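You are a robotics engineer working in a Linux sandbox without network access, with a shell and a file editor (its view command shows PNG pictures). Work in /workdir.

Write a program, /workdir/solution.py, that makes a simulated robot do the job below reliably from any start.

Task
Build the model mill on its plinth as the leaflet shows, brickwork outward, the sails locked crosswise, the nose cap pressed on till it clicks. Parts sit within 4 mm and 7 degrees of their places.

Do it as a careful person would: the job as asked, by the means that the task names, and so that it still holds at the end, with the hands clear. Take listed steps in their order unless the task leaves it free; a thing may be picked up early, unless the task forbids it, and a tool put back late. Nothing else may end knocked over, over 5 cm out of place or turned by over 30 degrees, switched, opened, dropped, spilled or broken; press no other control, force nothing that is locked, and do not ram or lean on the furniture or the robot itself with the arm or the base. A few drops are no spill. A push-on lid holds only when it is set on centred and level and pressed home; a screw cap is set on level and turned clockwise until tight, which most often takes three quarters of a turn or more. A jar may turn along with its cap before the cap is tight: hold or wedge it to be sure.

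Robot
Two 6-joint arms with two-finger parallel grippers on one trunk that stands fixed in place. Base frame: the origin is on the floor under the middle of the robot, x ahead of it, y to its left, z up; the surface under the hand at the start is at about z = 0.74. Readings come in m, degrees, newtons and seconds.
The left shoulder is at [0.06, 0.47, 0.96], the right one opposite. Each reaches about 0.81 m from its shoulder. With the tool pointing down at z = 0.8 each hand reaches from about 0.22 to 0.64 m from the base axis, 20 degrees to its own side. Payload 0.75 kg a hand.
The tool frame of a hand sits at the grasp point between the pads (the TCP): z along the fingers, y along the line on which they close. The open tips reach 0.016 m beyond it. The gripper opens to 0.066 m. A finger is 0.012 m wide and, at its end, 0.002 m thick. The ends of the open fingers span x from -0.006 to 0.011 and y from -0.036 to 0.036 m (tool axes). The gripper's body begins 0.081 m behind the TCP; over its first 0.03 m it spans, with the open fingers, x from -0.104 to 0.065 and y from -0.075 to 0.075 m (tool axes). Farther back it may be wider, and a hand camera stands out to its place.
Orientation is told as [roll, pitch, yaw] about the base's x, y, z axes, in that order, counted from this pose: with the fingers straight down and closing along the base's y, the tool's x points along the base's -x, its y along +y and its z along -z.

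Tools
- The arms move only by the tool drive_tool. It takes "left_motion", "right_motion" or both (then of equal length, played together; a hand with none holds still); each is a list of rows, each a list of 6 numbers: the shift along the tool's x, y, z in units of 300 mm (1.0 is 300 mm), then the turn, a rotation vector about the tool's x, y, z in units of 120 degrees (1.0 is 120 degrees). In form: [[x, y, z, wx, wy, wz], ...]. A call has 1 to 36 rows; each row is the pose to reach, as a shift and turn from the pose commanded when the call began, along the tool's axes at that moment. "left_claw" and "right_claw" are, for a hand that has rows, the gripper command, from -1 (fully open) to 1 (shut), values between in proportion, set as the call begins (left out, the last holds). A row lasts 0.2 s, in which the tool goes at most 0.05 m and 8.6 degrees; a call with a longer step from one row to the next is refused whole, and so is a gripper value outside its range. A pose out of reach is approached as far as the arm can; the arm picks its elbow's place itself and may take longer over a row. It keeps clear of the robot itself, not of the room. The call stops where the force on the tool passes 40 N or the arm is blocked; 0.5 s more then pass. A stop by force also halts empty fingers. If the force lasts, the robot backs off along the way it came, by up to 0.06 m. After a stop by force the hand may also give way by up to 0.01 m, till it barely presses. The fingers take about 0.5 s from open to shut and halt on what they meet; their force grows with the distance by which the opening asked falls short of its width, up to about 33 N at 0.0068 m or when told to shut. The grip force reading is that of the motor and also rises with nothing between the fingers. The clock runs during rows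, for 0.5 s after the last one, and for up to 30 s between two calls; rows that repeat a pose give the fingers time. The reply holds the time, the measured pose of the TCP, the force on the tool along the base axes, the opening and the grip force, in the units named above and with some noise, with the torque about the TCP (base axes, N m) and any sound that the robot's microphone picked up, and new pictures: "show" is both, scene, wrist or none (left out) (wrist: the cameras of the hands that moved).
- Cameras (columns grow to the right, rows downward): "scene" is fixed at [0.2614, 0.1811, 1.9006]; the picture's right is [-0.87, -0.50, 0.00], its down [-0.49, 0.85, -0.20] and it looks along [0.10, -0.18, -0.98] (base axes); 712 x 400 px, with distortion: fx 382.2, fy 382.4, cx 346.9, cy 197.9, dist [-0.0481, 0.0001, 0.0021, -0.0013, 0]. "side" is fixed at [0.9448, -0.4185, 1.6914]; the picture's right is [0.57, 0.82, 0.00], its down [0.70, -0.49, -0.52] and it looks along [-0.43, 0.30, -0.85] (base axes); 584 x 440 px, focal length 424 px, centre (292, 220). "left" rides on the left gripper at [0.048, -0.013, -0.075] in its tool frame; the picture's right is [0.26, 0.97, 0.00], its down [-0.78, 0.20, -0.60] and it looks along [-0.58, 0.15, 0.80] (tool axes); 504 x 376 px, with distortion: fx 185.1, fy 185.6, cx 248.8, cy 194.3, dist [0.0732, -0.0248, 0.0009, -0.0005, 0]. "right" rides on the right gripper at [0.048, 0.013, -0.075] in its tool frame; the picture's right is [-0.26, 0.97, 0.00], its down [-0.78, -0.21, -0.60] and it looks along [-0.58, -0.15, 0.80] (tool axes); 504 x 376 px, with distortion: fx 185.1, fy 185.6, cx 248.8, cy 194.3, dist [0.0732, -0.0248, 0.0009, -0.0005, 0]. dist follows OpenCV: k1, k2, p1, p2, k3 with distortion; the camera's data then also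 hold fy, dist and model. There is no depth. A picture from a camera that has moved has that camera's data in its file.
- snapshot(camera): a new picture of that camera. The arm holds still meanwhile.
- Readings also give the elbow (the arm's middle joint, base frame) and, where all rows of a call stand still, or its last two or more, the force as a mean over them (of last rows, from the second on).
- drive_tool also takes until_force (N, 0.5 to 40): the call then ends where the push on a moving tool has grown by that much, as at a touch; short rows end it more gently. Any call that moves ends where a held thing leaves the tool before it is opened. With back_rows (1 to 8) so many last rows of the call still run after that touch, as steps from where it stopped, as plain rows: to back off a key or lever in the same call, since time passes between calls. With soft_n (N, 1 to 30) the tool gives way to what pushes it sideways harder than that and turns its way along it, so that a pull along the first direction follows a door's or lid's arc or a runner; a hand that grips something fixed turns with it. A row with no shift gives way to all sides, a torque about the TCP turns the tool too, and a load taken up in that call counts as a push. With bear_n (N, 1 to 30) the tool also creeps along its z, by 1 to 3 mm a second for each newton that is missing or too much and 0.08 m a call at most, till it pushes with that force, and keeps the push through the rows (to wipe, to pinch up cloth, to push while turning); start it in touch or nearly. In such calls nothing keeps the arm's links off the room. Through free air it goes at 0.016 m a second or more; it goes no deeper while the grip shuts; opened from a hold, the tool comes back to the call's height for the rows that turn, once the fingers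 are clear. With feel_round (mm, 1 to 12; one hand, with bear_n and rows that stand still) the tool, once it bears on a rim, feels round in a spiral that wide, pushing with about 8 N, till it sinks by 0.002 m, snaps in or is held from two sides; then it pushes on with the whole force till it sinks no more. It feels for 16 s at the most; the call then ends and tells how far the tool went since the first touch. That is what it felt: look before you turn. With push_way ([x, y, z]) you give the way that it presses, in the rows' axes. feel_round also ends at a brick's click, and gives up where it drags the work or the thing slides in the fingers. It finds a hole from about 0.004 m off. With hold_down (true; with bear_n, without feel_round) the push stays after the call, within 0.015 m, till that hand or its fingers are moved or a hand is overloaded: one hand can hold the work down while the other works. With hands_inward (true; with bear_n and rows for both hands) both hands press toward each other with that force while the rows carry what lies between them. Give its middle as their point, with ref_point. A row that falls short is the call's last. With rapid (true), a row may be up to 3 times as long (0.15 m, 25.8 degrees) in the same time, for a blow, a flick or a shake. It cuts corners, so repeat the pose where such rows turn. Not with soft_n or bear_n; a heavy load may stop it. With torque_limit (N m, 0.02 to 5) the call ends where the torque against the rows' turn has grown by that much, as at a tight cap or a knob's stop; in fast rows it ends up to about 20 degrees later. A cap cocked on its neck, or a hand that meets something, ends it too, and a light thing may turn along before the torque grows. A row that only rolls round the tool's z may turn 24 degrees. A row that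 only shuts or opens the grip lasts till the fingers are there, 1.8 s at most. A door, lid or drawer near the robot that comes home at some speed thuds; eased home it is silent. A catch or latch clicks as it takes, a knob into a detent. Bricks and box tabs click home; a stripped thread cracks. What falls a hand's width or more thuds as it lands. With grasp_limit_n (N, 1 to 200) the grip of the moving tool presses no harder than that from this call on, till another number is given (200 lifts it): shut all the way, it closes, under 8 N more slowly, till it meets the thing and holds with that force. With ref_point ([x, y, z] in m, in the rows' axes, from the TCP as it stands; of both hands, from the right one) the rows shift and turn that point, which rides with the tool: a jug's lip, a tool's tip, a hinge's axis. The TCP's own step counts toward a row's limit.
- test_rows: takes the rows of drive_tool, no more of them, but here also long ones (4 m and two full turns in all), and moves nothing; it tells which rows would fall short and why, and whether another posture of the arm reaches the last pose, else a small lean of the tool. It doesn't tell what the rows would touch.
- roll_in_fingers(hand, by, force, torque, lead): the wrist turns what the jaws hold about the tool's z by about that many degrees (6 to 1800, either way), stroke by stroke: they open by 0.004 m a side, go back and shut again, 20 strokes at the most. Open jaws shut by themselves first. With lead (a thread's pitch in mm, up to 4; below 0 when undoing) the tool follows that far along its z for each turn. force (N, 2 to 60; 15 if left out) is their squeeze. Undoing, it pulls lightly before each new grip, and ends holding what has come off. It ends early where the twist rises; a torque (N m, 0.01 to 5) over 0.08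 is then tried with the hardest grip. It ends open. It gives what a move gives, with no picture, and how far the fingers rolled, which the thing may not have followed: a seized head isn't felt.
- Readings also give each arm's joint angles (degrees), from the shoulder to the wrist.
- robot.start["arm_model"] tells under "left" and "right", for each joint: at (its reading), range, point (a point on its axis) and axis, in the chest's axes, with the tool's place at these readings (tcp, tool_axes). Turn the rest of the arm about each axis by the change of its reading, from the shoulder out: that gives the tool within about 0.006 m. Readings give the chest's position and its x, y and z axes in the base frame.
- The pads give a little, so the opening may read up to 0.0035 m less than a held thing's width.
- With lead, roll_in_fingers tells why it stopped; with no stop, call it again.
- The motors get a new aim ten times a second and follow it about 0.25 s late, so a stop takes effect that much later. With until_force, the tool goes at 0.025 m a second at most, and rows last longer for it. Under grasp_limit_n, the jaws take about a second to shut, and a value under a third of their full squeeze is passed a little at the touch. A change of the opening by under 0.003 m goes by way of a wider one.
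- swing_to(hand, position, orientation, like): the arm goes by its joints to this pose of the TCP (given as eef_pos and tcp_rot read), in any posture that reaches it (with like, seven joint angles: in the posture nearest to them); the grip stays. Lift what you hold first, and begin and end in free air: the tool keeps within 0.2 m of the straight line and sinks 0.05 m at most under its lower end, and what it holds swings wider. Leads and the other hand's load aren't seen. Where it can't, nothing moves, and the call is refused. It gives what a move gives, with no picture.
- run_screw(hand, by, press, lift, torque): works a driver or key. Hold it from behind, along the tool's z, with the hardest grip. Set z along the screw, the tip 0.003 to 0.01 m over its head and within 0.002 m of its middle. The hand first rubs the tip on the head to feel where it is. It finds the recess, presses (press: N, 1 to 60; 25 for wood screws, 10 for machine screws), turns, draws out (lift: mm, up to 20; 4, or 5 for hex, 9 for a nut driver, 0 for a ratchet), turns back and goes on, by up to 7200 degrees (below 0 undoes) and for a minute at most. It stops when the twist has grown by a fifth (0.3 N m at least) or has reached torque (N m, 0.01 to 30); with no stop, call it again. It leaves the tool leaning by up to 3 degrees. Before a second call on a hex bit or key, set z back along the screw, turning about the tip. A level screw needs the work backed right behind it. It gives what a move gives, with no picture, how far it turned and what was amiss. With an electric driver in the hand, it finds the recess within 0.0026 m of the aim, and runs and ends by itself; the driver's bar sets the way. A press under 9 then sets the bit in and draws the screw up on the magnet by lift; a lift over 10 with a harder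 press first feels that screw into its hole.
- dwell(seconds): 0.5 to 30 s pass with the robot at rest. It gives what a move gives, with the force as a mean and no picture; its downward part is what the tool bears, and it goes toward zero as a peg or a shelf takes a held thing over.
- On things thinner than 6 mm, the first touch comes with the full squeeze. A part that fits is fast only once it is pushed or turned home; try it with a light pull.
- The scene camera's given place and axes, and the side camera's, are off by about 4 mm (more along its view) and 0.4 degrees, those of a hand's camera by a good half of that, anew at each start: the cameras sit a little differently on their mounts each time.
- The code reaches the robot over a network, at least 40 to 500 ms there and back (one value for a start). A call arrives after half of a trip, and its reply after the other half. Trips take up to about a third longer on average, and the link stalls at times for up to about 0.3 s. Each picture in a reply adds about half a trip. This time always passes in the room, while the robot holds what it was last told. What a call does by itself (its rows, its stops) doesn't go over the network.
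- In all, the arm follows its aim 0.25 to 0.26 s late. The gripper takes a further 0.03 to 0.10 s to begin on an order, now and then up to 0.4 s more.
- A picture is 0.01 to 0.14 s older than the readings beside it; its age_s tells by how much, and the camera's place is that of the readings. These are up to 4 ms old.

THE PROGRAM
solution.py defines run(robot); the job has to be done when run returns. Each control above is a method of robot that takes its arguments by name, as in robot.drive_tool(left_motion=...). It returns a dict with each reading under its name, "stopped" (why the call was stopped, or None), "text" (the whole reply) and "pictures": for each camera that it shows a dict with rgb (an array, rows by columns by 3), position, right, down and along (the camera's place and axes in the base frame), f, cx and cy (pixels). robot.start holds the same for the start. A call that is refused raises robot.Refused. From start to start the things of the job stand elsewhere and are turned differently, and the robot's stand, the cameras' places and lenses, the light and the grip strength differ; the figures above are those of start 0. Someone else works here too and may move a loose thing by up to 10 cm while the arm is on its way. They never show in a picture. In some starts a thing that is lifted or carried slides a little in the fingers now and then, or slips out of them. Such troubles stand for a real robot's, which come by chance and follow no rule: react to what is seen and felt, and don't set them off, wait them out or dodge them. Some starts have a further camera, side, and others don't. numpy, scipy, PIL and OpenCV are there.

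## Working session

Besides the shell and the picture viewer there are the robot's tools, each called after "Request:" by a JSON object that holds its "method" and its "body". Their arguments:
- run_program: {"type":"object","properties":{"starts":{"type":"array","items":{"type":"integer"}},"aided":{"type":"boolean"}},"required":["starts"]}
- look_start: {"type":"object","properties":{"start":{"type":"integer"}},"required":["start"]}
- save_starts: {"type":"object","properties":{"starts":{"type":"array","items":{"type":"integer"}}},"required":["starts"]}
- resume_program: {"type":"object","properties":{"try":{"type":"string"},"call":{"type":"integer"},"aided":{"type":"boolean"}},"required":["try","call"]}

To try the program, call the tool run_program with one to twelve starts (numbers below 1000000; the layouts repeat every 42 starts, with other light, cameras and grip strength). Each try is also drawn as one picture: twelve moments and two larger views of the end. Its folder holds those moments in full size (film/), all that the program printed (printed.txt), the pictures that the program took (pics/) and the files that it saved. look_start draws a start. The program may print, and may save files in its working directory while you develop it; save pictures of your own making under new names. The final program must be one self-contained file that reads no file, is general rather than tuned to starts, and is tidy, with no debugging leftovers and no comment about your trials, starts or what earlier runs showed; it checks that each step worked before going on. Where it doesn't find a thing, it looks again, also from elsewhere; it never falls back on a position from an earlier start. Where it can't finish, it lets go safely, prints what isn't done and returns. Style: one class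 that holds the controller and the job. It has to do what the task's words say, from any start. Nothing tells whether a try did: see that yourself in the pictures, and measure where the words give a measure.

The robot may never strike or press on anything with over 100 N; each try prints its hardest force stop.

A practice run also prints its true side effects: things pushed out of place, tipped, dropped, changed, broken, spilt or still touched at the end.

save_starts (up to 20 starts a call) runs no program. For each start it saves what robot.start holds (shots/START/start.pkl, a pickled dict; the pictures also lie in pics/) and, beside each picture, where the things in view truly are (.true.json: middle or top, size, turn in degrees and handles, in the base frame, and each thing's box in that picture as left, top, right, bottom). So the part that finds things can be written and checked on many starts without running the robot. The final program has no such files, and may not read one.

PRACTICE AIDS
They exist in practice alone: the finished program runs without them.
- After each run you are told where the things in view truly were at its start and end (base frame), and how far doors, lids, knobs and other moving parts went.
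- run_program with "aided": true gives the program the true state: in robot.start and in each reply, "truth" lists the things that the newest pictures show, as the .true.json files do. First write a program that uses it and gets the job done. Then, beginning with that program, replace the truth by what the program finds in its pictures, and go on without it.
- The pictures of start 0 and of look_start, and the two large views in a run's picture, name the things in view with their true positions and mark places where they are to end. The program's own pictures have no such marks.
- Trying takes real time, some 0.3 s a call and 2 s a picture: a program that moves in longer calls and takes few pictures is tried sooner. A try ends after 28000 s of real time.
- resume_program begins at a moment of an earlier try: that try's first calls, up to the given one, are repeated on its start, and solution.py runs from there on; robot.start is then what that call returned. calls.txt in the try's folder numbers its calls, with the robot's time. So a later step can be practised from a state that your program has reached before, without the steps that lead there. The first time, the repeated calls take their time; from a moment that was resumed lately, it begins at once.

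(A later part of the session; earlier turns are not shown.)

```bash
cd /workdir; ls runs | tail -30; ls tmp | head -100
```

```text
019_start31
019_start36
019_start4
019_start5
019_start6
019_start7
019_start8
019_start9
020_start1
020_start3
020_start31
020_start36
020_start4
020_start5
020_start6
020_start7
020_start8
020_start9
021_start43
021_start45
021_start48
021_start49
021_start53
021_start55
021_start56
021_start61
021_start63
021_start66
021_start74
021_start77
a.png
alltxt.py
an.py
an2.py
an3.py
an4.py
b.png
ba.pkl
cap_st0.pkl
cap_st1.pkl
cap_st10.pkl
cap_st11.pkl
cap_st12.pkl
cap_st13.pkl
cap_st14.pkl
cap_st15.pkl
cap_st16.pkl
cap_st17.pkl
cap_st18.pkl
cap_st19.pkl
cap_st2.pkl
cap_st20.pkl
cap_st21.pkl
cap_st22.pkl
cap_st23.pkl
cap_st24.pkl
cap_st25.pkl
cap_st26.pkl
cap_st27.pkl
cap_st28.pkl
cap_st29.pkl
cap_st3.pkl
cap_st30.pkl
cap_st31.pkl
cap_st32.pkl
cap_st33.pkl
cap_st34.pkl
cap_st35.pkl
cap_st36.pkl
cap_st37.pkl
cap_st38.pkl
cap_st39.pkl
cap_st4.pkl
cap_st40.pkl
cap_st41.pkl
cap_st5.pkl
cap_st6.pkl
cap_st7.pkl
cap_st8.pkl
cap_st9.pkl
cap_sv0.pkl
cap_sv10.pkl
cap_sv12.pkl
cap_sv2.pkl
cap_sv3.pkl
cap_sv31.pkl
cap_sv36.pkl
cap_sv48.pkl
cap_sv49.pkl
cap_sv53.pkl
cap_sv56.pkl
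cap_sv63.pkl
cap_sv7.pkl
cap_sv74.pkl
cap_sv77.pkl
col.py
creep.py
dbg1.py
dbg2.py
dbg3.py
dbg4.py
e.py
e1.py
e2.py
e3.py
e4.py
e5.py
edit1.py
edit2.py
edit3.py
edit4.py
errs.py
errs2.py
f.py
fake.py
fan.py
first.py
fk.sh
fk_all.txt
fr.npy
fr1.py
fr2.py
fr3.py
frozen
gh.py
h.py
innov.py
j.py
l.py
l0.png
```

```bash
cd /workdir; cat src/j_job.py
```

```text
    # ------------------------------------------------------------ seating a part

    @staticmethod
    def on_shaft(step):
        return step.seat[2, 2] < 0.5

    def misfit(self, step, thing):
        """The twist from the seat to the part; a turn about the shaft counts for the light sail alone."""
        seat, frame = self.seat(step), self.where(thing)
        if self.on_shaft(step) and step.name != "light sail":
            frame = pose(frame[:3, 3], turn_onto(seat[:3, 2], frame[:3, 2]) @ seat[:3, :3])
        return twist_between(seat, frame)

    def sits(self, step, thing):
        """Whether the part is seen in its place; on the shaft it has more play."""
        self.relabel_for(step, thing)
        allowed = spread(4.2, 10) if self.on_shaft(step) else spread(3.5, 6.5)
        fast = self.clicked or step is not self.steps[-1]
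        return fast and np.linalg.norm((self.misfit(step, thing) / allowed).reshape(2, 3), axis=1).max() < 1

    def take_aim(self, work):
        """Notes where the seat is and how the part is held. A part on the shaft may be rocking the mill,
        so the seat then stays where it was, and only its turn is renewed."""
        seat, thing = self.seat(work.step), work.thing
        if self.threaded(thing):
            turned_like = seat if work.step.name == "light sail" else self.where(thing)
            seat = frames_of(work.seat[:3, 3], turned_like[:3, 1], work.seat[:3, 2])
        work.seat, work.grip = seat, inverse(thing.value)

    @staticmethod
    def seating(work, height):
        """The tool's pose that holds the part so far before its seat."""
        return work.seat @ pose(Z * height) @ work.aside @ work.grip

    def post_watcher(self, work, space):
        """Sets the other hand's camera across the working hand's line of sight, and elsewhere than at the last attempt."""
        watcher, thing, threading = self.other(work.arm), work.thing, self.on_shaft(work.step)
        point = carry(self.built["head"].value, SHAFT_TIP + 15 * MM * X) if threading else carry(work.seat, Z * thing.model.entry)
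        own, last = (unit(self.where(arm.camera)[:3, 3] - point) for arm in (work.arm, watcher))

        def dislike(ways):
            across = 2 * (ways[:, 2] - 0.3) ** 2 + 10 * (ways @ work.seat[:3, 2] + 0.35) ** 2 + 10 * (ways @ own) ** 4
            return (across if threading else self.off_broadside(thing, ways)) + 4 * (work.arm.wear > 1) * (ways @ last) ** 4

        if self.look_on(watcher, point, dislike, max(thing.model.radius, 25 * MM * threading), space):
            work.cameras.append(watcher.camera)

    def watch(self, work, cameras, touched=1.0):
        """Looks at the part and at what it is to sit on, which may have been rocked; tells whether it was seen."""
        bases = [self.built[work.step.base]] + [self.built["dark sail"] for _ in range(work.step.name == "light sail")]
        for part in self.built.values():
            self.unsettle(part, spread(0.25, 0.35) * touched * (1 + 3 * (part.freedom is THREADED)))
        self.unsettle(work.thing, spread(0.5, 1.2))
        return max(self.look(camera, *bases, work.thing).scores.get(work.thing, 0) for camera in cameras) > SURE

    def gauge(self, work):
        """The part's misfit after a push, as seen from the side, and by its own hand's camera where in doubt."""
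        self.watch(work, work.cameras[-1:], 2)
        if self.on_shaft(work.step) or apart(work.thing.value, inverse(work.grip))[0] > 2.5 * MM:
            self.watch(work, work.cameras[:1], 0.5)
        self.report("saw", work)  # DEV
        return self.misfit(work.step, work.thing)

    def push(self, work, start, end, vigour=0):
        """Moves the part from one height to the other, rubbing it to and fro so that it slips in.
        The arm yields outward as it presses, so it aims a little inward."""
        arm, count = work.arm, 3 + int(abs(start - end) / (4 * MM) + 27 * vigour)
        _, outward, axis = frames_of(0 * Z, work.seat[:3, 3] - arm.shoulder, work.seat[:3, 2])[:3, :3].T
        tools = np.array([self.seating(work, height) for height in np.linspace(start, end, count)])
        self.rub(arm, shifted(tools, work.lead - 0.8 * MM * outward * max(vigour, self.on_shaft(work.step))), axis, vigour)
        self.report(f"pushed {vigour}", work)  # DEV
        if self.on_shaft(work.step) and not vigour:
            miss = carry(tools[-1], PINCH) - carry(arm.tool, PINCH)
            work.lead = np.clip(work.lead + 0.35 * (miss - axis * (miss @ axis)), -1.5 * MM, 1.5 * MM)

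    def line_up(self, work, gate):
        """Holds the part just before the gate, after a look at it there."""
        self.settle(work.arm, self.seating(work, gate.height + 5 * MM), 2.5 * MM)
        self.watch(work, work.cameras)
        self.take_aim(work)
        self.settle(work.arm, self.seating(work, gate.height + 2.5 * MM), 0.8 * MM, work.seat[:3, 2])
        self.report("lined", work)  # DEV

    def pass_gate(self, work, gate):
        """Lines the part up and tries it lightly, each time a little differently, until it goes in."""
        for attempt, vigour in zip(range(10), itertools.cycle(gate.vigours)):
            work.aside = nudged(np.eye(4), self.random.normal(0, attempt * spread(0.08 * (X + Y), 0.2 * Z)))
            self.line_up(work, gate)
            aim = gate.height - gate.depth
            self.push(work, aim + 2.5 * MM if vigour else gate.height + MM, aim, vigour)
            misfit = self.gauge(work)
            if 1.2 * MM < gate.height - misfit[2] < THROUGH:
                self.push(work, aim, aim - 3 * MM)
                misfit = self.gauge(work)
            level = self.on_shaft(work.step) or abs(misfit[4]) < 4 * DEG
            if gate.height - misfit[2] > THROUGH and np.linalg.norm(misfit[:2]) < 3.5 * MM and level:
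                work.aside, work.lead = nudged(np.eye(4), twist_between(np.eye(4), work.aside) / 2), work.lead / 2
                return
        raise Trouble(f"the {work.step.name} does not go in")

    def press_home(self, work):
        """Slides the part on, stretch by stretch; where it sticks, the hand eases off and then rubs it on.
        On the shaft it gives up sooner, since a part that sticks there takes the tower along."""
        height, stalls, threading = self.misfit(work.step, work.thing)[2], 0, self.on_shaft(work.step)
        for _ in range(14):
            stretch = (10 if threading else 14) * MM / (1 + bool(stalls))
            self.push(work, height - MM, max(height - stretch, -(2 + stalls) * MM), 0.2 * stalls)
            height, before = self.gauge(work)[2], height
            if height < (2 + 0.5 * stalls) * MM:
                return
            stalls = (stalls + 1) * (height > before - 3 * MM)
            if stalls:
                self.settle(work.arm, self.seating(work, height + MM), MM)
            if stalls > (2 if threading else 4):
                break
        raise Trouble(f"the {work.step.name} does not go home")

    def square_up(self, work):
        """Turns a part of the tower, and with it those below, the way the leaflet has it."""
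        work.seat = frames_of(work.seat[:3, 3], self.drawn_place(work.step)[:3, 1], work.seat[:3, 2])
        work.aside = np.eye(4)
        if abs(twist_between(work.seat, self.where(work.thing))[5]) > 1.2 * DEG:
            self.glide(work.arm, self.seating(work, 0))

    def brace(self, arm):
        """Takes hold of the head."""
        head, other = self.built["head"], self.other(arm)
        tools, widths, costs = tools_for(BRACES, 10)
        slants = np.array([0, -9, 9, -18, 18]) * DEG
        tools = np.array([makeshift(tools, widths * (costs > 0), slant, 0) for slant in slants])
        costs = costs + self.reach_costs(arm, head, head.value @ tools, widths, 0 * Z) + (slants[:, None] / (3 * DEG)) ** 2
        fine = np.isfinite(costs)
        if fine.any():
            balls = self.arm_balls(arm, self.postures(arm, head.value @ tools[fine]), WIDEST)
            costs[fine] += 99 * (least_gap(balls, self.arm_balls(other, other.joints, other.gap)) < 5 * MM)
        self.brace_costs = costs  # DEV
        if not costs.min() < 99:
            raise Trouble("the head cannot be held")
        best = np.unravel_index(costs.argmin(), costs.shape)
        self.close_on(arm, head, tools[best], widths[best[1]])

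    def squeeze(self, arms, tools, before, after):
        """Has the hands push against each other, going from one force and common shift to the next."""
        motions = {}
        for arm, tool, sign in zip(arms, tools, (1, -1)):
            leverage = sign * tool[:3, :3] @ tool_rates(joint_frames(0, arm.joints))[:3]
            aims = [self.aim_for(arm, self.postures(arm, shifted(tool, shift)), np.tanh(force @ leverage / 0.15) * (sign > 0), sign * force)
                    for force, shift in [before + (after - before) * share for share in (0.3, 0.6, 0.9, 1, 1, 1)]]
            if not np.isfinite(aims).all():
                raise Trouble(f"the {arm.name} arm does not reach that far")
            motions[arm] = aims
        rows = {f"{arm.name}_motion": [(twist_between(arm.commanded, aim) / spread(300, 120)).tolist() for aim in aims]
                for arm, aims in motions.items()}
        reply = self.robot.drive_tool(**rows)
        for arm in arms:
            arm.commanded = motions[arm][-1]
        self.check_move(reply, arms)

    def click(self, work):
        """Presses the cap on, harder and harder until it clicks, while the other hand takes up the push.
        If nothing is heard, a light pull shows whether it is fast."""
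        arm, helper = work.arm, self.other(work.arm)
        self.settle(arm, self.seating(work, self.misfit(work.step, work.thing)[2]), MM)
        self.brace(helper)
        tools, state = [arm.tool, helper.tool], np.zeros((2, 3))
        line = unit(carry(tools[1], PINCH) - carry(tools[0], PINCH))
        for force in (2, 4, 6, 8, 10, 12, 14, 17, 20, 23, 26):
            state, before = np.array([line * force, state[1] - 0.8 * (helper.tool - tools[1])[:3, 3]]), state
            self.squeeze([arm, helper], tools, before, state)
            self.report(f"squeeze {force} {state[1] / MM}", work)  # DEV
            if self.clicked or apart(inverse(tools[1]) @ tools[0], inverse(helper.tool) @ arm.tool)[0] > 14 * MM:
                break
        self.squeeze([arm, helper], tools, state, state / 2)
        self.squeeze([arm, helper], tools, state / 2, state * 0)
        self.report("squeeze 0", work)  # DEV
        if not self.clicked:
            self.glide(arm, self.seating(work, 14 * MM), 4 * MM)
            self.clicked = self.gauge(work)[2] < 3 * MM
            if not self.clicked:
                raise Trouble("the nose cap did not click")
        self.let_go(helper)

    def fit(self, step, thing):
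        """Seats a held part while the other hand's camera looks on from the side."""
        arm, model = thing.holder, thing.model
        work = Record(step=step, thing=thing, arm=arm, cameras=[arm.camera], seat=self.seat(step), aside=np.eye(4), lead=0 * Z)
        self.take_aim(work)
        arm.wear, self.clicked = arm.wear + 1, self.clicked and self.threaded(thing)
        hover, home = (self.seating(work, height) for height in (model.entry + HOVER, 0))
        space = self.make_room(arm, [hover, home, home @ pose(-Z * STANDOFF)])
        if not self.depth_in(step, thing):
            self.travel(arm, self.postures(arm, hover))
        arm.way_back = hover
        self.post_watcher(work, space)
        self.unsettle(thing, SLACKS[1] / 2)
        self.watch(work, work.cameras[::-1])
        self.take_aim(work)
        for gate in model.gates:
            if gate.height - self.misfit(step, thing)[2] < THROUGH:
                self.pass_gate(work, gate)
        (self.click if step is self.steps[-1] else self.press_home)(work)
        if any(later.base == step.name for later in self.steps):
            self.square_up(work)
        self.let_go(arm)
        self.unsettle(thing, spread(1, 1 + 2 * self.on_shaft(step)))
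        seen = self.watch(work, work.cameras, 2)
        self.report("left", work)  # DEV
        if not (seen and self.sits(step, thing)):
            raise Trouble(f"the {step.name} does not sit in its place")

    # ------------------------------------------------------------ the job

    def recover(self, trouble):
        """Draws the hands back from whatever they were at, an empty one first."""
        print(f"Trying again: {trouble}.")
        self.unsettle_mat(3)
        for arm in sorted(self.arms, key=lambda arm: bool(arm.load)):
            with contextlib.suppress(Trouble, self.robot.Refused):
                if arm.load and self.threaded(arm.load):
                    self.let_go(arm)
                elif arm.way_back is not None:
                    self.back_off(arm)

    def attempt(self, action, tries):
        for self.failures in range(tries):
            try:
                action()
                return True
            except (Trouble, self.robot.Refused) as trouble:
                self.recover(trouble)
        return False

    def left_in_seat(self, step):
        """The part that an earlier attempt left in the step's seat, if a new look shows that it sits well."""
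        for thing in self.loose_parts(step):
            if thing.known and not thing.holder and self.depth_in(step, thing):
                self.inspect(thing)
                if self.sits(step, thing):
                    return thing
        return None

    def add(self, step):
        thing = self.left_in_seat(step)
        if not thing:
            self.look_ahead(step)
            thing = self.fetch(step)
            self.fit(step, thing)
        self.built[step.name] = thing
        thing.base, thing.freedom = self.built[step.base], THREADED if self.on_shaft(step) else 1

    def withdraw(self):
        """Lays down what is still held and takes the hands away."""
        for arm in self.arms:
            if arm.load:
                self.attempt(lambda: arm.load and self.park(arm.load), 3)
        for arm in self.arms:
            self.attempt(lambda: self.go_home(arm), 3)

    def build(self):
        if self.attempt(self.survey, 3):
            for step in self.steps:
                if not self.attempt(lambda: self.add(step), 10):
                    break
        self.withdraw()
        missing = [step.name for step in self.steps if step.name not in self.built]
        print(f"Not done: {', '.join(missing)}." if missing else "The mill is built.")
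```

```bash
cd /workdir; cat src/i_handling.py
```

```text
    # ------------------------------------------------------------ handling

    def relabel(self, thing, likeness):
        """Takes a like-looking turn of the thing for its pose."""
        self.redefine(thing, thing.value @ likeness, adjoint(inverse(likeness)) @ self.rates(thing))

    def relabel_for(self, step, thing):
        """Takes the like-looking turn that is nearest to the step's seat."""
        seat, frame = self.seat(step), self.where(thing)
        self.relabel(thing, min(thing.model.likenesses, key=lambda likeness: apart(seat, frame @ likeness)[1]))

    def make_room(self, arm, tools):
        """Sends the other arm home if it is near where this one is to work; gives the balls of that space."""
        other = self.other(arm)
        space = self.arm_balls(arm, self.postures(arm, np.array(tools)), WIDEST, self.load_balls(arm)).reshape(-1, 4)
        if not least_gap(self.arm_balls(other, other.joints, other.gap), space) > 20 * MM:
            self.go_home(other)
        return space

    def inspect(self, thing):
        """Looks at a loose part from two sides and works out anew how it lies; its holders and seats are the likeliest."""
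        spot, views, seen_from = self.middle(thing), [], np.zeros(3)
        distances = np.array([0.06, 0.1, 0.15]) + thing.model.radius
        painted = thing.value[:3, :3] @ thing.model.patches[0][0][1] if thing.model.patches else np.zeros(3)

        def dislike(ways):
            return 8 * (ways[:, 2] - 0.75) ** 2 + 6 * (ways @ seen_from) ** 2 - 2 * np.abs(ways @ painted)

        for arm in sorted(self.arms * 2, key=lambda arm: np.linalg.norm(arm.shoulder - spot)):
            if len(views) < 2 and self.face(arm, spot, distances, dislike):
                views.append(self.look(arm.camera))
                seen_from = unit(views[-1].pose[:3, 3] - spot)
        if views:
            homes = [self.mat.value @ holder for holder in thing.holders] + [self.seat(step) for step in self.open_steps(thing)]
            homes = [home for home in homes if np.linalg.norm(carry(home, thing.model.centre) - spot) < 20 * MM]
            choices = [(score + 0.1, frame) for score, frame in (self.judge(thing, home, spread(1, 1.5), views) for home in homes)]
            choices += [self.judge(thing, thing.value, spread(2, 4), views), self.identify(thing, spot, views)]
            score, frame = max(choices, key=lambda choice: choice[0])
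            self.inspected = score, views, thing.value  # DEV
            if score < SURE - 0.05:
                thing.known = False
                thing.false_spots.append(spot)
                raise Trouble(f"the {thing.name} is not where it was seen")
            self.put(thing, frame, spread(1.5, 2))
            self.study_again(views, thing)

    def close_on(self, arm, thing, tool, width, squeeze=FULL_SQUEEZE):
        """Brings the open hand onto a thing, guided by its camera, and closes it."""
        def goal(back):
            return self.where(thing) @ tool @ pose(-Z * back)

        arm.width = width
        self.set_gap(arm, opening(width))
        self.travel(arm, self.postures(arm, goal(STANDOFF)))
        arm.way_back, planned = arm.tool, goal(0)
        for back, within in ((STANDOFF / 2, 2 * MM), (0, 2 * MM), (0, 1.2 * MM)):
            score = self.look(arm.camera, thing).scores.get(thing, 1)
            if back and score < SURE - 0.05 or apart(planned, goal(0))[0] > 8 * MM:
                thing.doubts += 1
                raise Trouble(f"the {thing.name} is not where the hand is")
            self.settle(arm, goal(back), within)
        self.set_gap(arm, 0, grasp_limit_n=squeeze)
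        self.gripped = arm.gap  # DEV
        if not max(width - 5 * MM, EMPTY_GAP) < arm.gap < width + 8 * MM:
            thing.doubts += 1
            raise Trouble(f"the fingers missed the {thing.name}")

    def take(self, arm, thing, grasp):
        """Takes a thing from where it lies, or from the other hand."""
        tool, width, slant = grasp
        giver, way_out = thing.holder, self.way_out(thing)
        if not giver:
            self.make_room(arm, [thing.value @ tool @ pose(-Z * back) for back in (0, STANDOFF)])
        may_jam = slant and width < 7 * MM and self.in_holder(thing)
        self.close_on(arm, thing, tool, width, 5 + 2 * self.failures if may_jam else FULL_SQUEEZE)
        self.hand_to(thing, arm)
        arm.way_back = None
        if giver:
            self.let_go(giver)
        else:
            self.draw_out(arm, way_out, may_jam)
        if may_jam:
            self.set_gap(arm, 0, grasp_limit_n=FULL_SQUEEZE)
        self.take_stock(arm, slant)

    def draw_out(self, arm, way, may_jam):
        """Frees the held thing. If it does not follow a light pull, it is worked loose, or failing that let go."""
        start, thing = arm.tool, arm.load
        for vigour in (0, 0.7, 1, 1)[bool(may_jam):] if self.in_holder(thing) else ():
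            lengths = np.linspace((arm.tool - start)[2, 3] + MM, 14 * MM, 3 + int(24 * vigour))
            self.rub(arm, np.array([shifted(start, Z * length) for length in lengths]), Z, vigour, pull=2.5 * Z * vigour)
            self.say("  drawn", vigour, (arm.tool - start)[:3, 3] / MM)  # DEV
            if (arm.tool - start)[2, 3] > 11.5 * MM:
                break
        else:
            if self.in_holder(thing):
                self.let_go(arm)
                raise Trouble(f"the {thing.name} sticks in its holder")
        self.glide(arm, shifted(start, way), 6 * MM)
        self.unsettle_mat(0.7)

    def take_stock(self, arm, slant):
        """Finds how the thing sits in the fingers, which centre it and may have turned it square."""
        thing, view = arm.load, self.snapshot(arm.camera)
        self.unsettle(thing, spread(1.2, np.array([2 + abs(slant) / DEG / 4, 3, 2])) / SLIDING)
        if slant:
            squared = pose(PINCH - Z * arm.width * abs(np.sin(slant)) / 2)
            guesses = [squared @ pose(turn=X * slant * share) @ inverse(squared) @ thing.value for share in (0, 0.5, 1)]
            thing.value = max(guesses, key=lambda guess: self.judge(thing, arm.tool @ guess, spread(1.5, 3), [view])[0])
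        self.study(view, thing)

    def let_go(self, arm):
        """Eases off, opens the fingers and draws the hand back."""
        self.follow(arm, [arm.joints])
        if arm.load:
            self.hand_to(arm.load, None)
        arm.way_back = arm.tool @ pose(-Z * STANDOFF)
        self.back_off(arm)

    def back_off(self, arm):
        """Goes back the way the hand came, as far as that is within reach."""
        if not arm.load:
            self.set_gap(arm, opening(arm.width))
        twist, arm.way_back = twist_between(arm.tool, arm.way_back), None
        postures = self.postures(arm, np.array([nudged(arm.tool, twist * share) for share in np.linspace(0, 1, 6)[1:]]))
        self.follow(arm, [*postures[np.isfinite(postures).all(1)]] or [arm.joints])

    def look_on(self, arm, point, dislike, size, space=None):
        """Turns the camera of a free hand on what the other hand holds, or is about to seat."""
        self.set_gap(arm, WIDEST)
        return self.face(arm, point, np.array([0.07, 0.1, 0.15]) + min(size, 50 * MM), dislike, space)

    @staticmethod
    def off_broadside(thing, ways):
        """The cost of looking at a held thing from these directions rather than at its broad side."""
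        return 8 * (ways[:, 2] - 0.4) ** 2 - 4 * np.abs(ways @ thing.holder.tool[:3, 1])

    def change_grasp(self, thing, frame, taking):
        """Hands the thing over at the given pose, or else lays it down there."""
        arm = thing.holder
        goal = frame @ inverse(thing.value)
        self.go_home(self.other(arm))
        self.travel(arm, self.postures(arm, goal if taking else shifted(goal, Z * LIFT)))
        self.look(arm.camera, thing)
        if taking:
            if self.look_on(self.other(arm), self.middle(thing), lambda ways: self.off_broadside(thing, ways), thing.model.radius):
                self.unsettle(thing, SLACKS[1])
                self.look(self.other(arm).camera, thing)
            self.take(self.other(arm), thing, taking)
        else:
            arm.way_back = arm.tool
            self.glide(arm, frame @ inverse(thing.value), 6 * MM)
            self.let_go(arm)
            self.put(thing, come_to_rest(thing.model, frame, lambda points: self.ground(points, thing)), spread(3, 5))

    def in_holder(self, thing):
        return any(np.linalg.norm(carry(self.mat.value @ holder, thing.model.centre) - self.middle(thing)) < 5 * MM for holder in thing.holders)

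    def loose_parts(self, step):
        return [thing for thing in self.parts if thing.model is step.model and thing not in self.built.values()]

    def pick_up(self, step, parking=False):
        """Takes up one of the parts that suit the step, a stray one first."""
        things = self.loose_parts(step)
        for thing in things:
            if not thing.known:
                self.search(thing)
                thing.doubts = 1
            if thing.doubts or not self.in_holder(thing):
                self.inspect(thing)
        thing, arm, grasp = self.choose_pick(step, [thing for thing in things if not self.in_holder(thing)] or things, parking)
        self.take(arm, thing, grasp)
        return thing

    def fetch(self, step):
        """Gets the step's part into a hand that can seat it; a grasp with which that has failed counts for less."""
        for _ in range(8):
            thing = self.arms[0].load or self.arms[1].load or self.pick_up(step)
            arm = thing.holder
            if self.threaded(thing):
                self.relabel_for(step, thing)
                return thing
            costs = self.seating_costs(arm, step, thing, inverse(thing.value)[None], arm.width) + 4 * arm.wear
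            change = self.choose_change(step, thing) if costs.min() > PASSING + 2 else (np.inf,)
            if change[0] + 1 < costs.min():
                self.change_grasp(thing, *change[1:])
            elif np.isfinite(costs.min()):
                self.relabel(thing, inverse(step.model.likenesses[costs.argmin()]))
                return thing
            else:
                break
        raise Trouble(f"the {step.name} cannot be seated as it is held")

    def park(self, thing):
        """Lays a held part down where it can be had when its turn comes."""
        step = self.steps[self.parts.index(thing)]
        with self.with_mill_before(step):
            _, frame, _ = self.choose_change(step, thing, parking=True)
        if frame is None:
            raise Trouble(f"there is no room for the {thing.name}")
        self.change_grasp(thing, frame, None)

    def look_ahead(self, step):
        """Checks on the loose parts that the pictures cast doubt on, and moves those that the mill would hem in."""
        for arm in self.arms:
            if arm.load and arm.load.model is step.model:
                return
            if arm.load:
                self.park(arm.load)
        for later, thing in zip(self.steps, self.parts):
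            if thing.known and thing not in self.built.values() and thing.doubts > 2:
                with contextlib.suppress(Trouble):
                    self.inspect(thing)
                if not thing.known:
                    self.search(thing)
            if thing.known and thing.moves_left and self.steps.index(later) > self.steps.index(step):
                if not self.gets_hemmed_in(later, thing):
                    thing.moves_left = 0
                elif self.cheapest_pick([thing], self.costs_to_go(later, thing, 3, parking=True))[1]:
                    thing.moves_left -= 1
                    self.park(self.pick_up(later, parking=True))
```

```bash
cd /workdir; cat src/f_motion.py; cat src/h_plan.py
```

```text
    # ------------------------------------------------------------ moving

    @staticmethod
    def postures(arm, tools):
        """The joint readings at which the tool truly has these poses."""
        return joints_for(0, inverse(arm.base.value) @ tools @ nudged(np.eye(4), -arm.play.value)) - arm.error

    @staticmethod
    def arm_balls(arm, joints, gap, load=np.zeros((0, 4))):
        frames = [arm.base.value @ frame for frame in joint_frames(0, joints + arm.error)]
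        joined = np.stack([frames[k][..., :3, 3] for k in (0, 2, 3)], -2)
        centres = LIMBS[:, :3] @ joined
        limbs = np.concatenate([centres, np.broadcast_to(LIMBS[:, 3:], centres.shape[:-1] + (1,))], -1)
        return np.concatenate([hand_at(frames[-1], gap, load), limbs], -2)

    @staticmethod
    def load_balls(arm):
        skin = carry(arm.load.value, arm.load.model.skin) if arm.load else np.zeros((0, 3))
        return np.c_[skin, np.full(len(skin), 2 * MM)]

    def clearance(self, balls, ignoring=(), enough=15 * MM, furniture=True):
        """For each set of balls, the room left to the things and the furniture."""
        flat = balls.reshape(-1, 4)
        gaps = np.full(len(flat), enough)
        low, high = (flat[:, :3] - flat[:, 3:]).min(0), (flat[:, :3] + flat[:, 3:]).max(0)
        for model, frame in self.room * furniture + [(thing.model, self.where(thing)) for thing in self.things() if thing not in ignoring]:
            centre = carry(frame, model.centre)
            if np.linalg.norm(centre - np.clip(centre, low, high)) < model.radius + enough:
                gaps = np.minimum(gaps, gaps_to(model, frame, flat, enough))
        return gaps.reshape(balls.shape[:-1]).min(-1)

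    def arm_clearance(self, arm, postures, enough=15 * MM):
        """The room that the arm has in these postures, with what it holds and with the other arm where it is."""
        other = self.other(arm)
        balls = self.arm_balls(arm, postures, arm.gap, self.load_balls(arm))
        return np.minimum(self.clearance(balls, [arm.load], enough), least_gap(balls, self.arm_balls(other, other.joints, other.gap)))

    def send(self, arm, aims, **options):
        """Plays commanded poses as rows."""
        poses = [arm.commanded]
        for aim in aims:
            start, (distance, angle) = poses[-1], apart(poses[-1], aim)
            count = int(max(distance / 0.048, angle / (8.3 * DEG))) + 1
            poses += [nudged(start, twist_between(start, aim) * (k + 1) / count) for k in range(count)]
        poses = poses[1:]
        while poses:
            rows = [twist_between(arm.commanded, aim) / spread(300, 120) for aim in poses[:36]]
            rows = list(itertools.takewhile(lambda row: np.abs(row).max() < 1, rows))
            reply = self.robot.drive_tool(**{f"{arm.name}_motion": np.array(rows).tolist()}, **options)
            arm.commanded, poses = poses[len(rows) - 1], poses[len(rows):]
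            self.check_move(reply, [arm])

    def check_move(self, reply, arms):
        """Takes the readings, and makes sure that the move ran to its end and nothing was lost on the way."""
        self.note(reply)
        mishap = reply["stopped"] or "out of reach" in reply["text"] and "a pose was out of reach"
        for arm in arms if mishap else ():
            arm.commanded, arm.lost_aim = arm.reading if reply["stopped"] else self.aim_for(arm, arm.joints), True
        for arm, thing in [(arm, arm.load) for arm in arms if arm.load and arm.gap < EMPTY_GAP]:
            self.hand_to(thing, None)
            thing.known, mishap = False, f"the {thing.name} left the {arm.name} hand"
        if mishap:
            raise Trouble(mishap)

    @staticmethod
    def aim_for(arm, posture, way=0, force=np.zeros(3)):
        """The pose to command for a posture: it makes up for the droop, leads each joint by its friction
        the way it is to turn, and adds what presses the tool with the given force."""
        frames = joint_frames(arm.shoulder, posture)
        torques = weight_torques(frames)
        friction = np.array([0.25, 0.22 + 0.077 * abs(torques[1]), 0.48, 0.15, 0.15, 0.3]) * DEG
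        pressing = GIVE * (force @ frames[-1][:3, :3] @ tool_rates(frames)[:3])
        aim = posture - DROOP * torques + friction * way + pressing + arm.bias
        return joint_frames(arm.shoulder, np.minimum(aim, FARTHEST_AIM))[-1]

    def follow(self, arm, postures, forces=np.zeros(3)):
        """Goes through the postures, pushing with the given forces, and comes to rest in the last."""
        if not np.isfinite(postures).all():
            raise Trouble(f"the {arm.name} arm does not reach that far")
        ways = np.clip(np.diff(postures, axis=0, prepend=[arm.joints]) / (0.04 * DEG), -1, 1)
        aims = [self.aim_for(arm, *row) for row in zip(postures, ways, np.broadcast_to(forces, (len(ways), 3)))]
        self.send(arm, aims + [aims[-1], self.aim_for(arm, postures[-1])])

    def glide(self, arm, goal, step=15 * MM):
        """Moves the tool in a straight line."""
        (distance, angle), twist = apart(arm.tool, goal), twist_between(arm.tool, goal)
        count = int(max(distance / step, angle / (5 * DEG))) + 1
        self.follow(arm, self.postures(arm, np.array([nudged(arm.tool, twist * (k + 1) / count) for k in range(count)])))

    def rub(self, arm, tools, axis, vigour, pull=np.zeros(3)):
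        """Goes through the poses, swaying to and fro across the axis."""
        sideways, outward, _ = frames_of(0 * Z, tools[0, :3, 3] - arm.shoulder, axis)[:3, :3].T
        waves = np.sin(np.outer(np.arange(len(tools)), (1, 1.6)) + self.random.uniform(0, 2 * np.pi, 2))
        waves[-1] = 0
        ways = vigour * waves @ [outward, sideways]
        self.follow(arm, self.postures(arm, shifted(tools, 1.6 * MM * ways)), 0.7 * ways + pull)

    def settle(self, arm, goal, within, lenient=np.zeros(3)):
        """Brings the tool to a pose through free air, learning by how much each joint misses its aim.
        A miss counts less along the lenient direction."""
        for _ in range(4):
            miss = carry(goal, PINCH) - carry(arm.tool, PINCH)
            if np.linalg.norm(miss - 0.7 * lenient * (miss @ lenient)) < within and apart(arm.tool, goal)[1] < within / 0.05:
                break
            self.glide(arm, goal)
            arm.bias = np.clip(arm.bias + 0.2 * (self.postures(arm, goal) - arm.joints), -DEG, DEG)

    def regain_aim(self, arm):
        """Rows count from the commanded pose, which a stop leaves unsure; a swing to the spot sets it anew."""
        aim = self.aim_for(arm, arm.joints)
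        turn = Rotation.from_matrix(aim[:3, :3] @ POINTING_DOWN).as_euler("xyz", degrees=True)
        try:
            self.note(self.robot.swing_to(hand=arm.name, position=aim[:3, 3].tolist(), orientation=turn.tolist()))
            arm.commanded, arm.lost_aim = aim, False
        except self.robot.Refused:
            arm.lost_aim = True

    def set_gap(self, arm, gap, **options):
        if gap < WIDEST or arm.gap < WIDEST - MM:
            options[f"{arm.name}_claw"] = float(np.clip(1 - 2 * gap / WIDEST, -1, 1))
            self.send(arm, [arm.commanded], **options)

    @staticmethod
    def path_through(corners, step, turn):
        """Postures along straight lines between postures, so close that the tool shifts and turns by no more than given."""
        path = []
        for start, end in zip(corners, corners[1:]):
            tools = joint_frames(0, np.linspace(start, end, 5))[-1]
            count = int(4 * np.max([np.divide(apart(a, b), (step, turn)) for a, b in zip(tools, tools[1:])])) + 1
            path += list(np.linspace(start, end, max(count, int(np.abs(end - start).max() / (2 * turn)) + 1) + 1)[1:])

    def detours(self, arm, paths):
        """Ways to prolong one of the paths: raising the arm, drawing the hand back, then whatever chance offers."""
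        def raised(posture, degrees):
            return posture - np.eye(6)[1] * degrees * DEG

        def drawn(posture, shift):
            return joints_for(0, joint_frames(0, posture)[-1] @ pose(shift))

        yield from ((paths[0], raised(paths[0][0], degrees)) for degrees in (4, 12))
        yield paths[0], drawn(paths[0][0], -Z * 45 * MM)
        yield paths[-1], raised(paths[-1][-1], 15)
        while True:
            path = paths[self.random.integers(len(paths))]
            yield path, np.r_[arm.home[:3], path[-1][3:]]
            yield path, drawn(path[-1], self.random.normal(-15 * Z, 30) * MM)
            yield path, raised(path[-1], 5) + self.random.normal(0, [6, 6, 12, 12, 15, 25]) * DEG

    def route(self, arm, goal):
        """Corners of a free path to a posture, or None; near its ends it may be as close to things as they are."""
        ends = np.array([arm.joints, goal])
        places, rooms = joint_frames(0, ends)[-1][:, :3, 3], self.arm_clearance(arm, ends)
        rooms = np.minimum(rooms - 2 * MM, 0.55 * rooms)

        def is_free(*corners):
            path = self.path_through(corners, 8 * MM, 4 * DEG)
            ramps = rooms + 0.15 * np.linalg.norm(joint_frames(0, path)[-1][:, None, :3, 3] - places, axis=2)
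            return (self.arm_clearance(arm, path) > np.minimum(ramps.min(1), 12 * MM)).all()

        if is_free(*ends):
            return list(ends)
        trees = [[[end]] for end in ends]
        growths = [self.detours(arm, tree) for tree in trees]
        for side in (0, 1) * 80:
            path, via = next(growths[side])
            via = np.clip(via, LOWEST, HIGHEST)
            if np.isfinite(via).all() and is_free(path[-1], via):
                trees[side].append(path + [via])
                for mate in trees[1 - side][-3:]:
                    if is_free(via, mate[-1]):
                        return (path + [via] + mate[::-1])[::1 - 2 * side]
        return None

    def travel(self, arm, goal, may_ask=True):
        """Goes to a posture on a free path; the other arm may be asked to make way."""
        other = self.other(arm)
        if not np.isfinite(goal).all():
            raise Trouble(f"the {arm.name} arm does not reach that far")
        room = least_gap(self.arm_balls(arm, goal, arm.gap), self.arm_balls(other, other.joints, other.gap))
        corners = room > 0 and self.route(arm, goal)
        if not corners and may_ask and not other.load:
            self.go_home(other)
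            corners = self.route(arm, goal)
        if not corners:
            raise Trouble(f"the {arm.name} arm has no free way")
        self.take_route(arm, corners)

    def take_route(self, arm, corners):
        path = np.vstack([arm.joints, self.path_through(corners, 28 * MM if arm.load else 38 * MM, 7 * DEG)])
        self.follow(arm, np.vstack([path[:2].mean(0), path[1:-1], 0.3 * path[-2] + 0.7 * path[-1], path[-1]]))
        arm.bias = arm.bias * 0.6
        if arm.load:
            self.unsettle(arm.load, spread(0.6, 1.5))
        if arm.lost_aim and self.arm_clearance(arm, arm.joints) > 10 * MM:
            self.regain_aim(arm)

    def go_home(self, arm):
        if np.abs(arm.joints - arm.home)[:3].max() > 5 * DEG:
            self.travel(arm, np.r_[arm.home[:5], np.clip(arm.joints[5], -1.5, 1.5)], may_ask=False)

    def face(self, arm, point, distances, dislike, clear_of=None):
        """Points the hand's camera at a point; `dislike` prices the directions from there to the camera."""
        slopes, bearings, rolls, distances = (grid.ravel()[:, None] for grid in np.meshgrid(
            np.arange(5, 90, 16) * DEG, np.arange(0, 360, 20) * DEG, np.arange(0, 360, 45) * DEG, distances))
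        level = np.cos(bearings) * X + np.sin(bearings) * Y
        back, across = np.cos(slopes) * level + np.sin(slopes) * Z, np.cross(Z, level)
        tools = frames_of(point + back * distances, across * np.cos(rolls) + np.cross(back, across) * np.sin(rolls), -back)
        tools = shifted(tools, tools[:, :3, 0] * (0.25 * distances - 25 * MM))
        postures, eyes = self.postures(arm, tools), (tools @ arm.camera.value)[:, :3, 3]
        costs = posture_cost(postures) + np.abs(postures - arm.joints) @ EFFORT + dislike(unit(eyes - point)) + 15 * distances[:, 0]
        order = np.argsort(costs + self.failures * self.random.random(len(costs)))[:np.isfinite(costs).sum()]
        for batch in np.array_split(order, len(order) // 60 + 1)[:12] if len(order) else ():
            fine = self.arm_clearance(arm, postures[batch]) > 12 * MM
            if clear_of is not None:
                fine &= least_gap(self.arm_balls(arm, postures[batch], arm.gap), clear_of) > 20 * MM
            for k in batch[fine][:8]:
                near = [point + unit(eyes[k] - point) * 25 * MM]
                hidden = any(hides(thing.model, thing.value, eyes[k], np.array(near))[0] for thing in self.things() if not thing.holder)
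                corners = not hidden and self.route(arm, postures[k])
                if corners:
                    self.take_route(arm, corners)
                    return True
        return False
    # ------------------------------------------------------------ planning

    def step_named(self, name):
        return next(step for step in self.steps if step.name == name)

    def seat(self, step):
        """Where the step's part belongs; the light sail goes crosswise to the dark one, however that has turned."""
        base = self.where(self.built[step.base]) if step.base in self.built else self.seat(self.step_named(step.base))
        seat = base @ step.seat
        if step.name == "light sail" and "dark sail" in self.built:
            return frames_of(seat[:3, 3], -self.built["dark sail"].value[:3, 0], seat[:3, 2])
        return seat

    def drawn_place(self, step):
        """Where the leaflet has the step's part, whatever play there is in the parts below."""
        return (self.plinth.value if step.base == "plinth" else self.drawn_place(self.step_named(step.base))) @ step.seat

    def depth_in(self, step, thing):
        """How far the thing has entered the step's seat; nought if it is elsewhere."""
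        x, y, z = carry(inverse(self.seat(step)), self.middle(thing)) - thing.model.centre
        return max(thing.model.entry - z, 0) * (np.hypot(x, y) < 6 * MM and z > -5 * MM)

    def threaded(self, thing):
        """Whether the thing stays on the shaft by itself."""
        if "head" not in self.built:
            return False
        x, y, z = carry(inverse(self.built["head"].value) @ self.where(thing), thing.model.balance) - SHAFT_TIP
        return np.hypot(y, z) < 6 * MM and (3 * MM < x < 60 * MM or self.clicked and thing is self.parts[-1])

    def open_steps(self, thing):
        """The steps whose seats are ready for the thing."""
        return [step for step in self.steps if step.model is thing.model and step.base in self.built and step.name not in self.built]

    def way_out(self, thing):
        """The shift that frees a part from where it lies, or from a seat in which it sits amiss.
        Nothing is drawn off the shaft, for the mill would come along."""
        for step in self.open_steps(thing):
            if self.depth_in(step, thing):
                return self.seat(step)[:3, 2] * (self.depth_in(step, thing) + HOVER) * (not self.threaded(thing))
        return Z * LIFT

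    def reach_costs(self, arm, thing, tools, widths, way):
        """The cost of having the hand on the thing at these poses, with room to back off and to shift the given way."""
        postures = self.postures(arm, np.array([tools, tools @ pose(-Z * STANDOFF), shifted(tools, way / 2), shifted(tools, way)]))
        costs = posture_cost(postures).max(0) + 0.4 * (1 + tools[..., 2, 2]) + 0.2 * np.abs(postures[0, ..., 3])
        fine = np.isfinite(costs) & (np.ptp(postures, axis=0).max(-1) < 50 * DEG)
        costs[~fine] = np.inf
        costs += self.failures * self.random.random(costs.shape)
        if fine.any():
            balls = self.arm_balls(arm, postures[:, fine], opening(np.broadcast_to(widths, fine.shape)[fine]))
            costs[fine] += crowding(self.clearance(balls[..., None, :], [thing], 24 * MM), balls).max(0)
        return costs

    def seating_costs(self, arm, step, thing, tools, widths):
        seat = self.seat(step)
        return self.reach_costs(arm, thing, seat @ thing.model.likenesses[:, None] @ tools, widths, seat[:3, 2] * (thing.model.entry + HOVER))

    def costs_to_go(self, step, thing, changes, parking=False):
        """For each arm and grasp, the cost of seating the thing with at most so many changes of grasp."""
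        model, grasps = thing.model, grasps_of(thing.model)
        costs = np.array([self.seating_costs(arm, step, thing, grasps.tools, grasps.widths).min(0) for arm in self.arms])
        costs += grasps.costs
        if changes and grasps.passing is None:
            grasps.passing = np.array([passing_costs(model, *grasp).min(0) for grasp in zip(grasps.tools, grasps.widths)])
            grasps.down, grasps.up = (next(laying_costs(model, grasps.tools, grasps.widths, down)) for down in (True, False))
        for _ in range(changes):
            by_laying = (grasps.down.min(1) + (grasps.up.min(1) + costs.min(0)).min(1, keepdims=True)).min(0)
            costs = np.minimum(np.minimum(costs, by_laying), (grasps.passing + costs[::-1, None]).min(2))
        return np.array([by_laying] * 2) if parking else costs

    def cheapest_pick(self, things, to_go):
        """The best way to take up one of the like things: cost, thing, arm and grasp (tool's pose, width, slant)."""
        likenesses, grasps = things[0].model.likenesses, grasps_of(things[0].model)
        best = np.inf, None, None, None
        for (how, extras), thing, (arm, more) in itertools.product(zip(MAKESHIFTS, grasps.extras), things, zip(self.arms, to_go)):
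            costs = extras + grasps.costs + more
            worth = costs < best[0]
            if worth.any():
                tools, widths = makeshift(likenesses[:, None] @ grasps.tools, grasps.widths, *how)[:, worth], grasps.widths[worth]
                costs = costs[worth] + self.reach_costs(arm, thing, self.where(thing) @ tools, widths, self.way_out(thing))
                index = np.unravel_index(costs.argmin(), costs.shape)
                if costs[index] < best[0]:
                    best = costs[index], thing, arm, (tools[index], widths[index[1]], how[0])
        return best

    def choose_pick(self, step, things, parking=False):
        best = (np.inf,) if parking else self.cheapest_pick(things, self.costs_to_go(step, things[0], 0))
        if best[0] > PASSING + 2:
            best = self.cheapest_pick(things, self.costs_to_go(step, things[0], 3, parking))
        if best[1] is None:
            raise Trouble(f"no grasp was found for the {step.name}")
        self.plan_cost = best[0], 0  # DEV
        return best[1:]

    @contextlib.contextmanager
    def with_mill_before(self, step, without=()):
        """Plans as if the mill stood as it will when the step's turn comes, and the given things were gone."""
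        room, gone = self.room, [thing for thing in without if thing.known]
        self.room = room + [(earlier.model, self.seat(earlier)) for earlier in self.steps[:self.steps.index(step)]]
        for thing in gone:
            thing.known = False
        try:
            yield
        finally:
            self.room = room
            for thing in gone:
                thing.known = True

    def gets_hemmed_in(self, step, thing):
        """Whether the growing mill will make it hard to take the thing from where it lies."""
        earlier = self.parts[:self.steps.index(step)]
        with self.with_mill_before(step, earlier):
            later = self.cheapest_pick([thing], (0, 0))[0]
        with self.with_mill_before(self.steps[0], earlier):
            return later > 6 and later > self.cheapest_pick([thing], (0, 0))[0] + 4

    def free_spots(self, thing):
        """Places on the mat with room for the thing, the nearer ones first."""
        reach = MAT_HALF - thing.model.radius - 15 * MM
        spots = carry(self.mat.value, level_grid(*zip(-reach, reach), 15 * MM).reshape(-1, 3))
        patch = level_grid(*[span(2 * thing.model.radius + 20 * MM)] * 2, 8 * MM).reshape(-1, 3) + Z * 6 * MM
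        patch = patch[np.linalg.norm(patch, axis=1) < thing.model.radius + 12 * MM]
        spots = spots[self.clearance(np.insert(spots[:, None] + patch, 3, 0, 2), [thing]) > 5 * MM]
        chosen = []
        for spot in spots[np.argsort(np.linalg.norm(spots[:, :2] - [0.3, 0], axis=1))]:
            if all(np.linalg.norm(spot - other) > 50 * MM for other in chosen):
                chosen.append(spot)
        return np.reshape(chosen[:20], (-1, 3))

    def cheapest_change(self, thing, costs, leaving, taking, way):
        """The best of the poses at which one grasp leaves the thing and one of those priced in `costs` takes it:
        cost, pose, and the new grasp."""
        giver, grasps, best = thing.holder, grasps_of(thing.model), (np.inf, None, None)
        giving = self.reach_costs(giver, thing, leaving @ inverse(thing.value), giver.width, way)
        leaving, taking, giving = leaving[giving < 6], taking[giving < 6], giving[giving < 6]
        for index in zip(*np.unravel_index(np.argsort(costs, None)[:30 * bool(len(giving))], costs.shape)):
            if costs[index] + giving.min() + 1.5 < best[0]:
                tool, width = thing.model.likenesses[index[1]] @ grasps.tools[index[2]], grasps.widths[index[2]]
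                both = costs[index] + giving + self.reach_costs(self.arms[index[0]], thing, taking @ tool, width, way)
                if both.min() < best[0]:
                    best = both.min(), leaving[both.argmin()], (tool, width, 0)
        return best

    def choose_change(self, step, thing, parking=False):
        """How to get a better grasp on a held thing: the cost, its pose for the change, and the other hand's
        grasp on it there, or None if it is to be laid down."""
        model, grasps, giver = thing.model, grasps_of(thing.model), thing.holder
        held, to_go = inverse(thing.value), self.costs_to_go(step, thing, 2)[:, None]
        passing, best = passing_costs(model, held, giver.width) + to_go, (np.inf, None, None)
        passing[self.arms.index(giver)] = np.inf
        if np.isfinite(passing.min()) and not parking:
            frames = centred_at(model, carry(self.mat.value, MEETING_PLACES), Rotation.random(400, 0).as_matrix())
            best = self.cheapest_change(thing, passing, frames, frames, 0 * Z)
        downs, ups = laying_costs(model, held[None], giver.width, True)
        laying = [down.min() + up + grasps.costs + to_go for down, up in zip(downs, grasps.up)]
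        for k in np.argsort([costs.min() for costs in laying]):
            if laying[k].min() < best[0]:
                likeness, spots, rest = downs[k].argmin(), self.free_spots(thing), model.rests[k]
                flat, tilted = (rest @ tilt @ model.likenesses[likeness, :3, :3]
                                for tilt in (np.eye(3), turn_onto(ups[k, likeness, 0], rest[2])))
                hand = (hand_at(shifted(held, -model.centre), opening(giver.width)) @ np.r_[tilted[2], -1]).min()
                low, high = (-((model.corners - model.centre) @ turn[2]).min() for turn in (flat, tilted))
                high = np.clip(MM - hand, high, high + LET_FALL + 2 * MM)
                leaving = centred_at(model, spots + Z * high, spins(24)[:, :3, :3] @ tilted)
                taking = centred_at(model, spots + Z * (low + 2 * MM), spins(24)[:, :3, :3] @ flat)
                cost, frame, _ = self.cheapest_change(thing, laying[k], leaving, taking, Z * LIFT)
                best = min(best, (cost, frame, None), key=lambda choice: choice[0])
        return best
```

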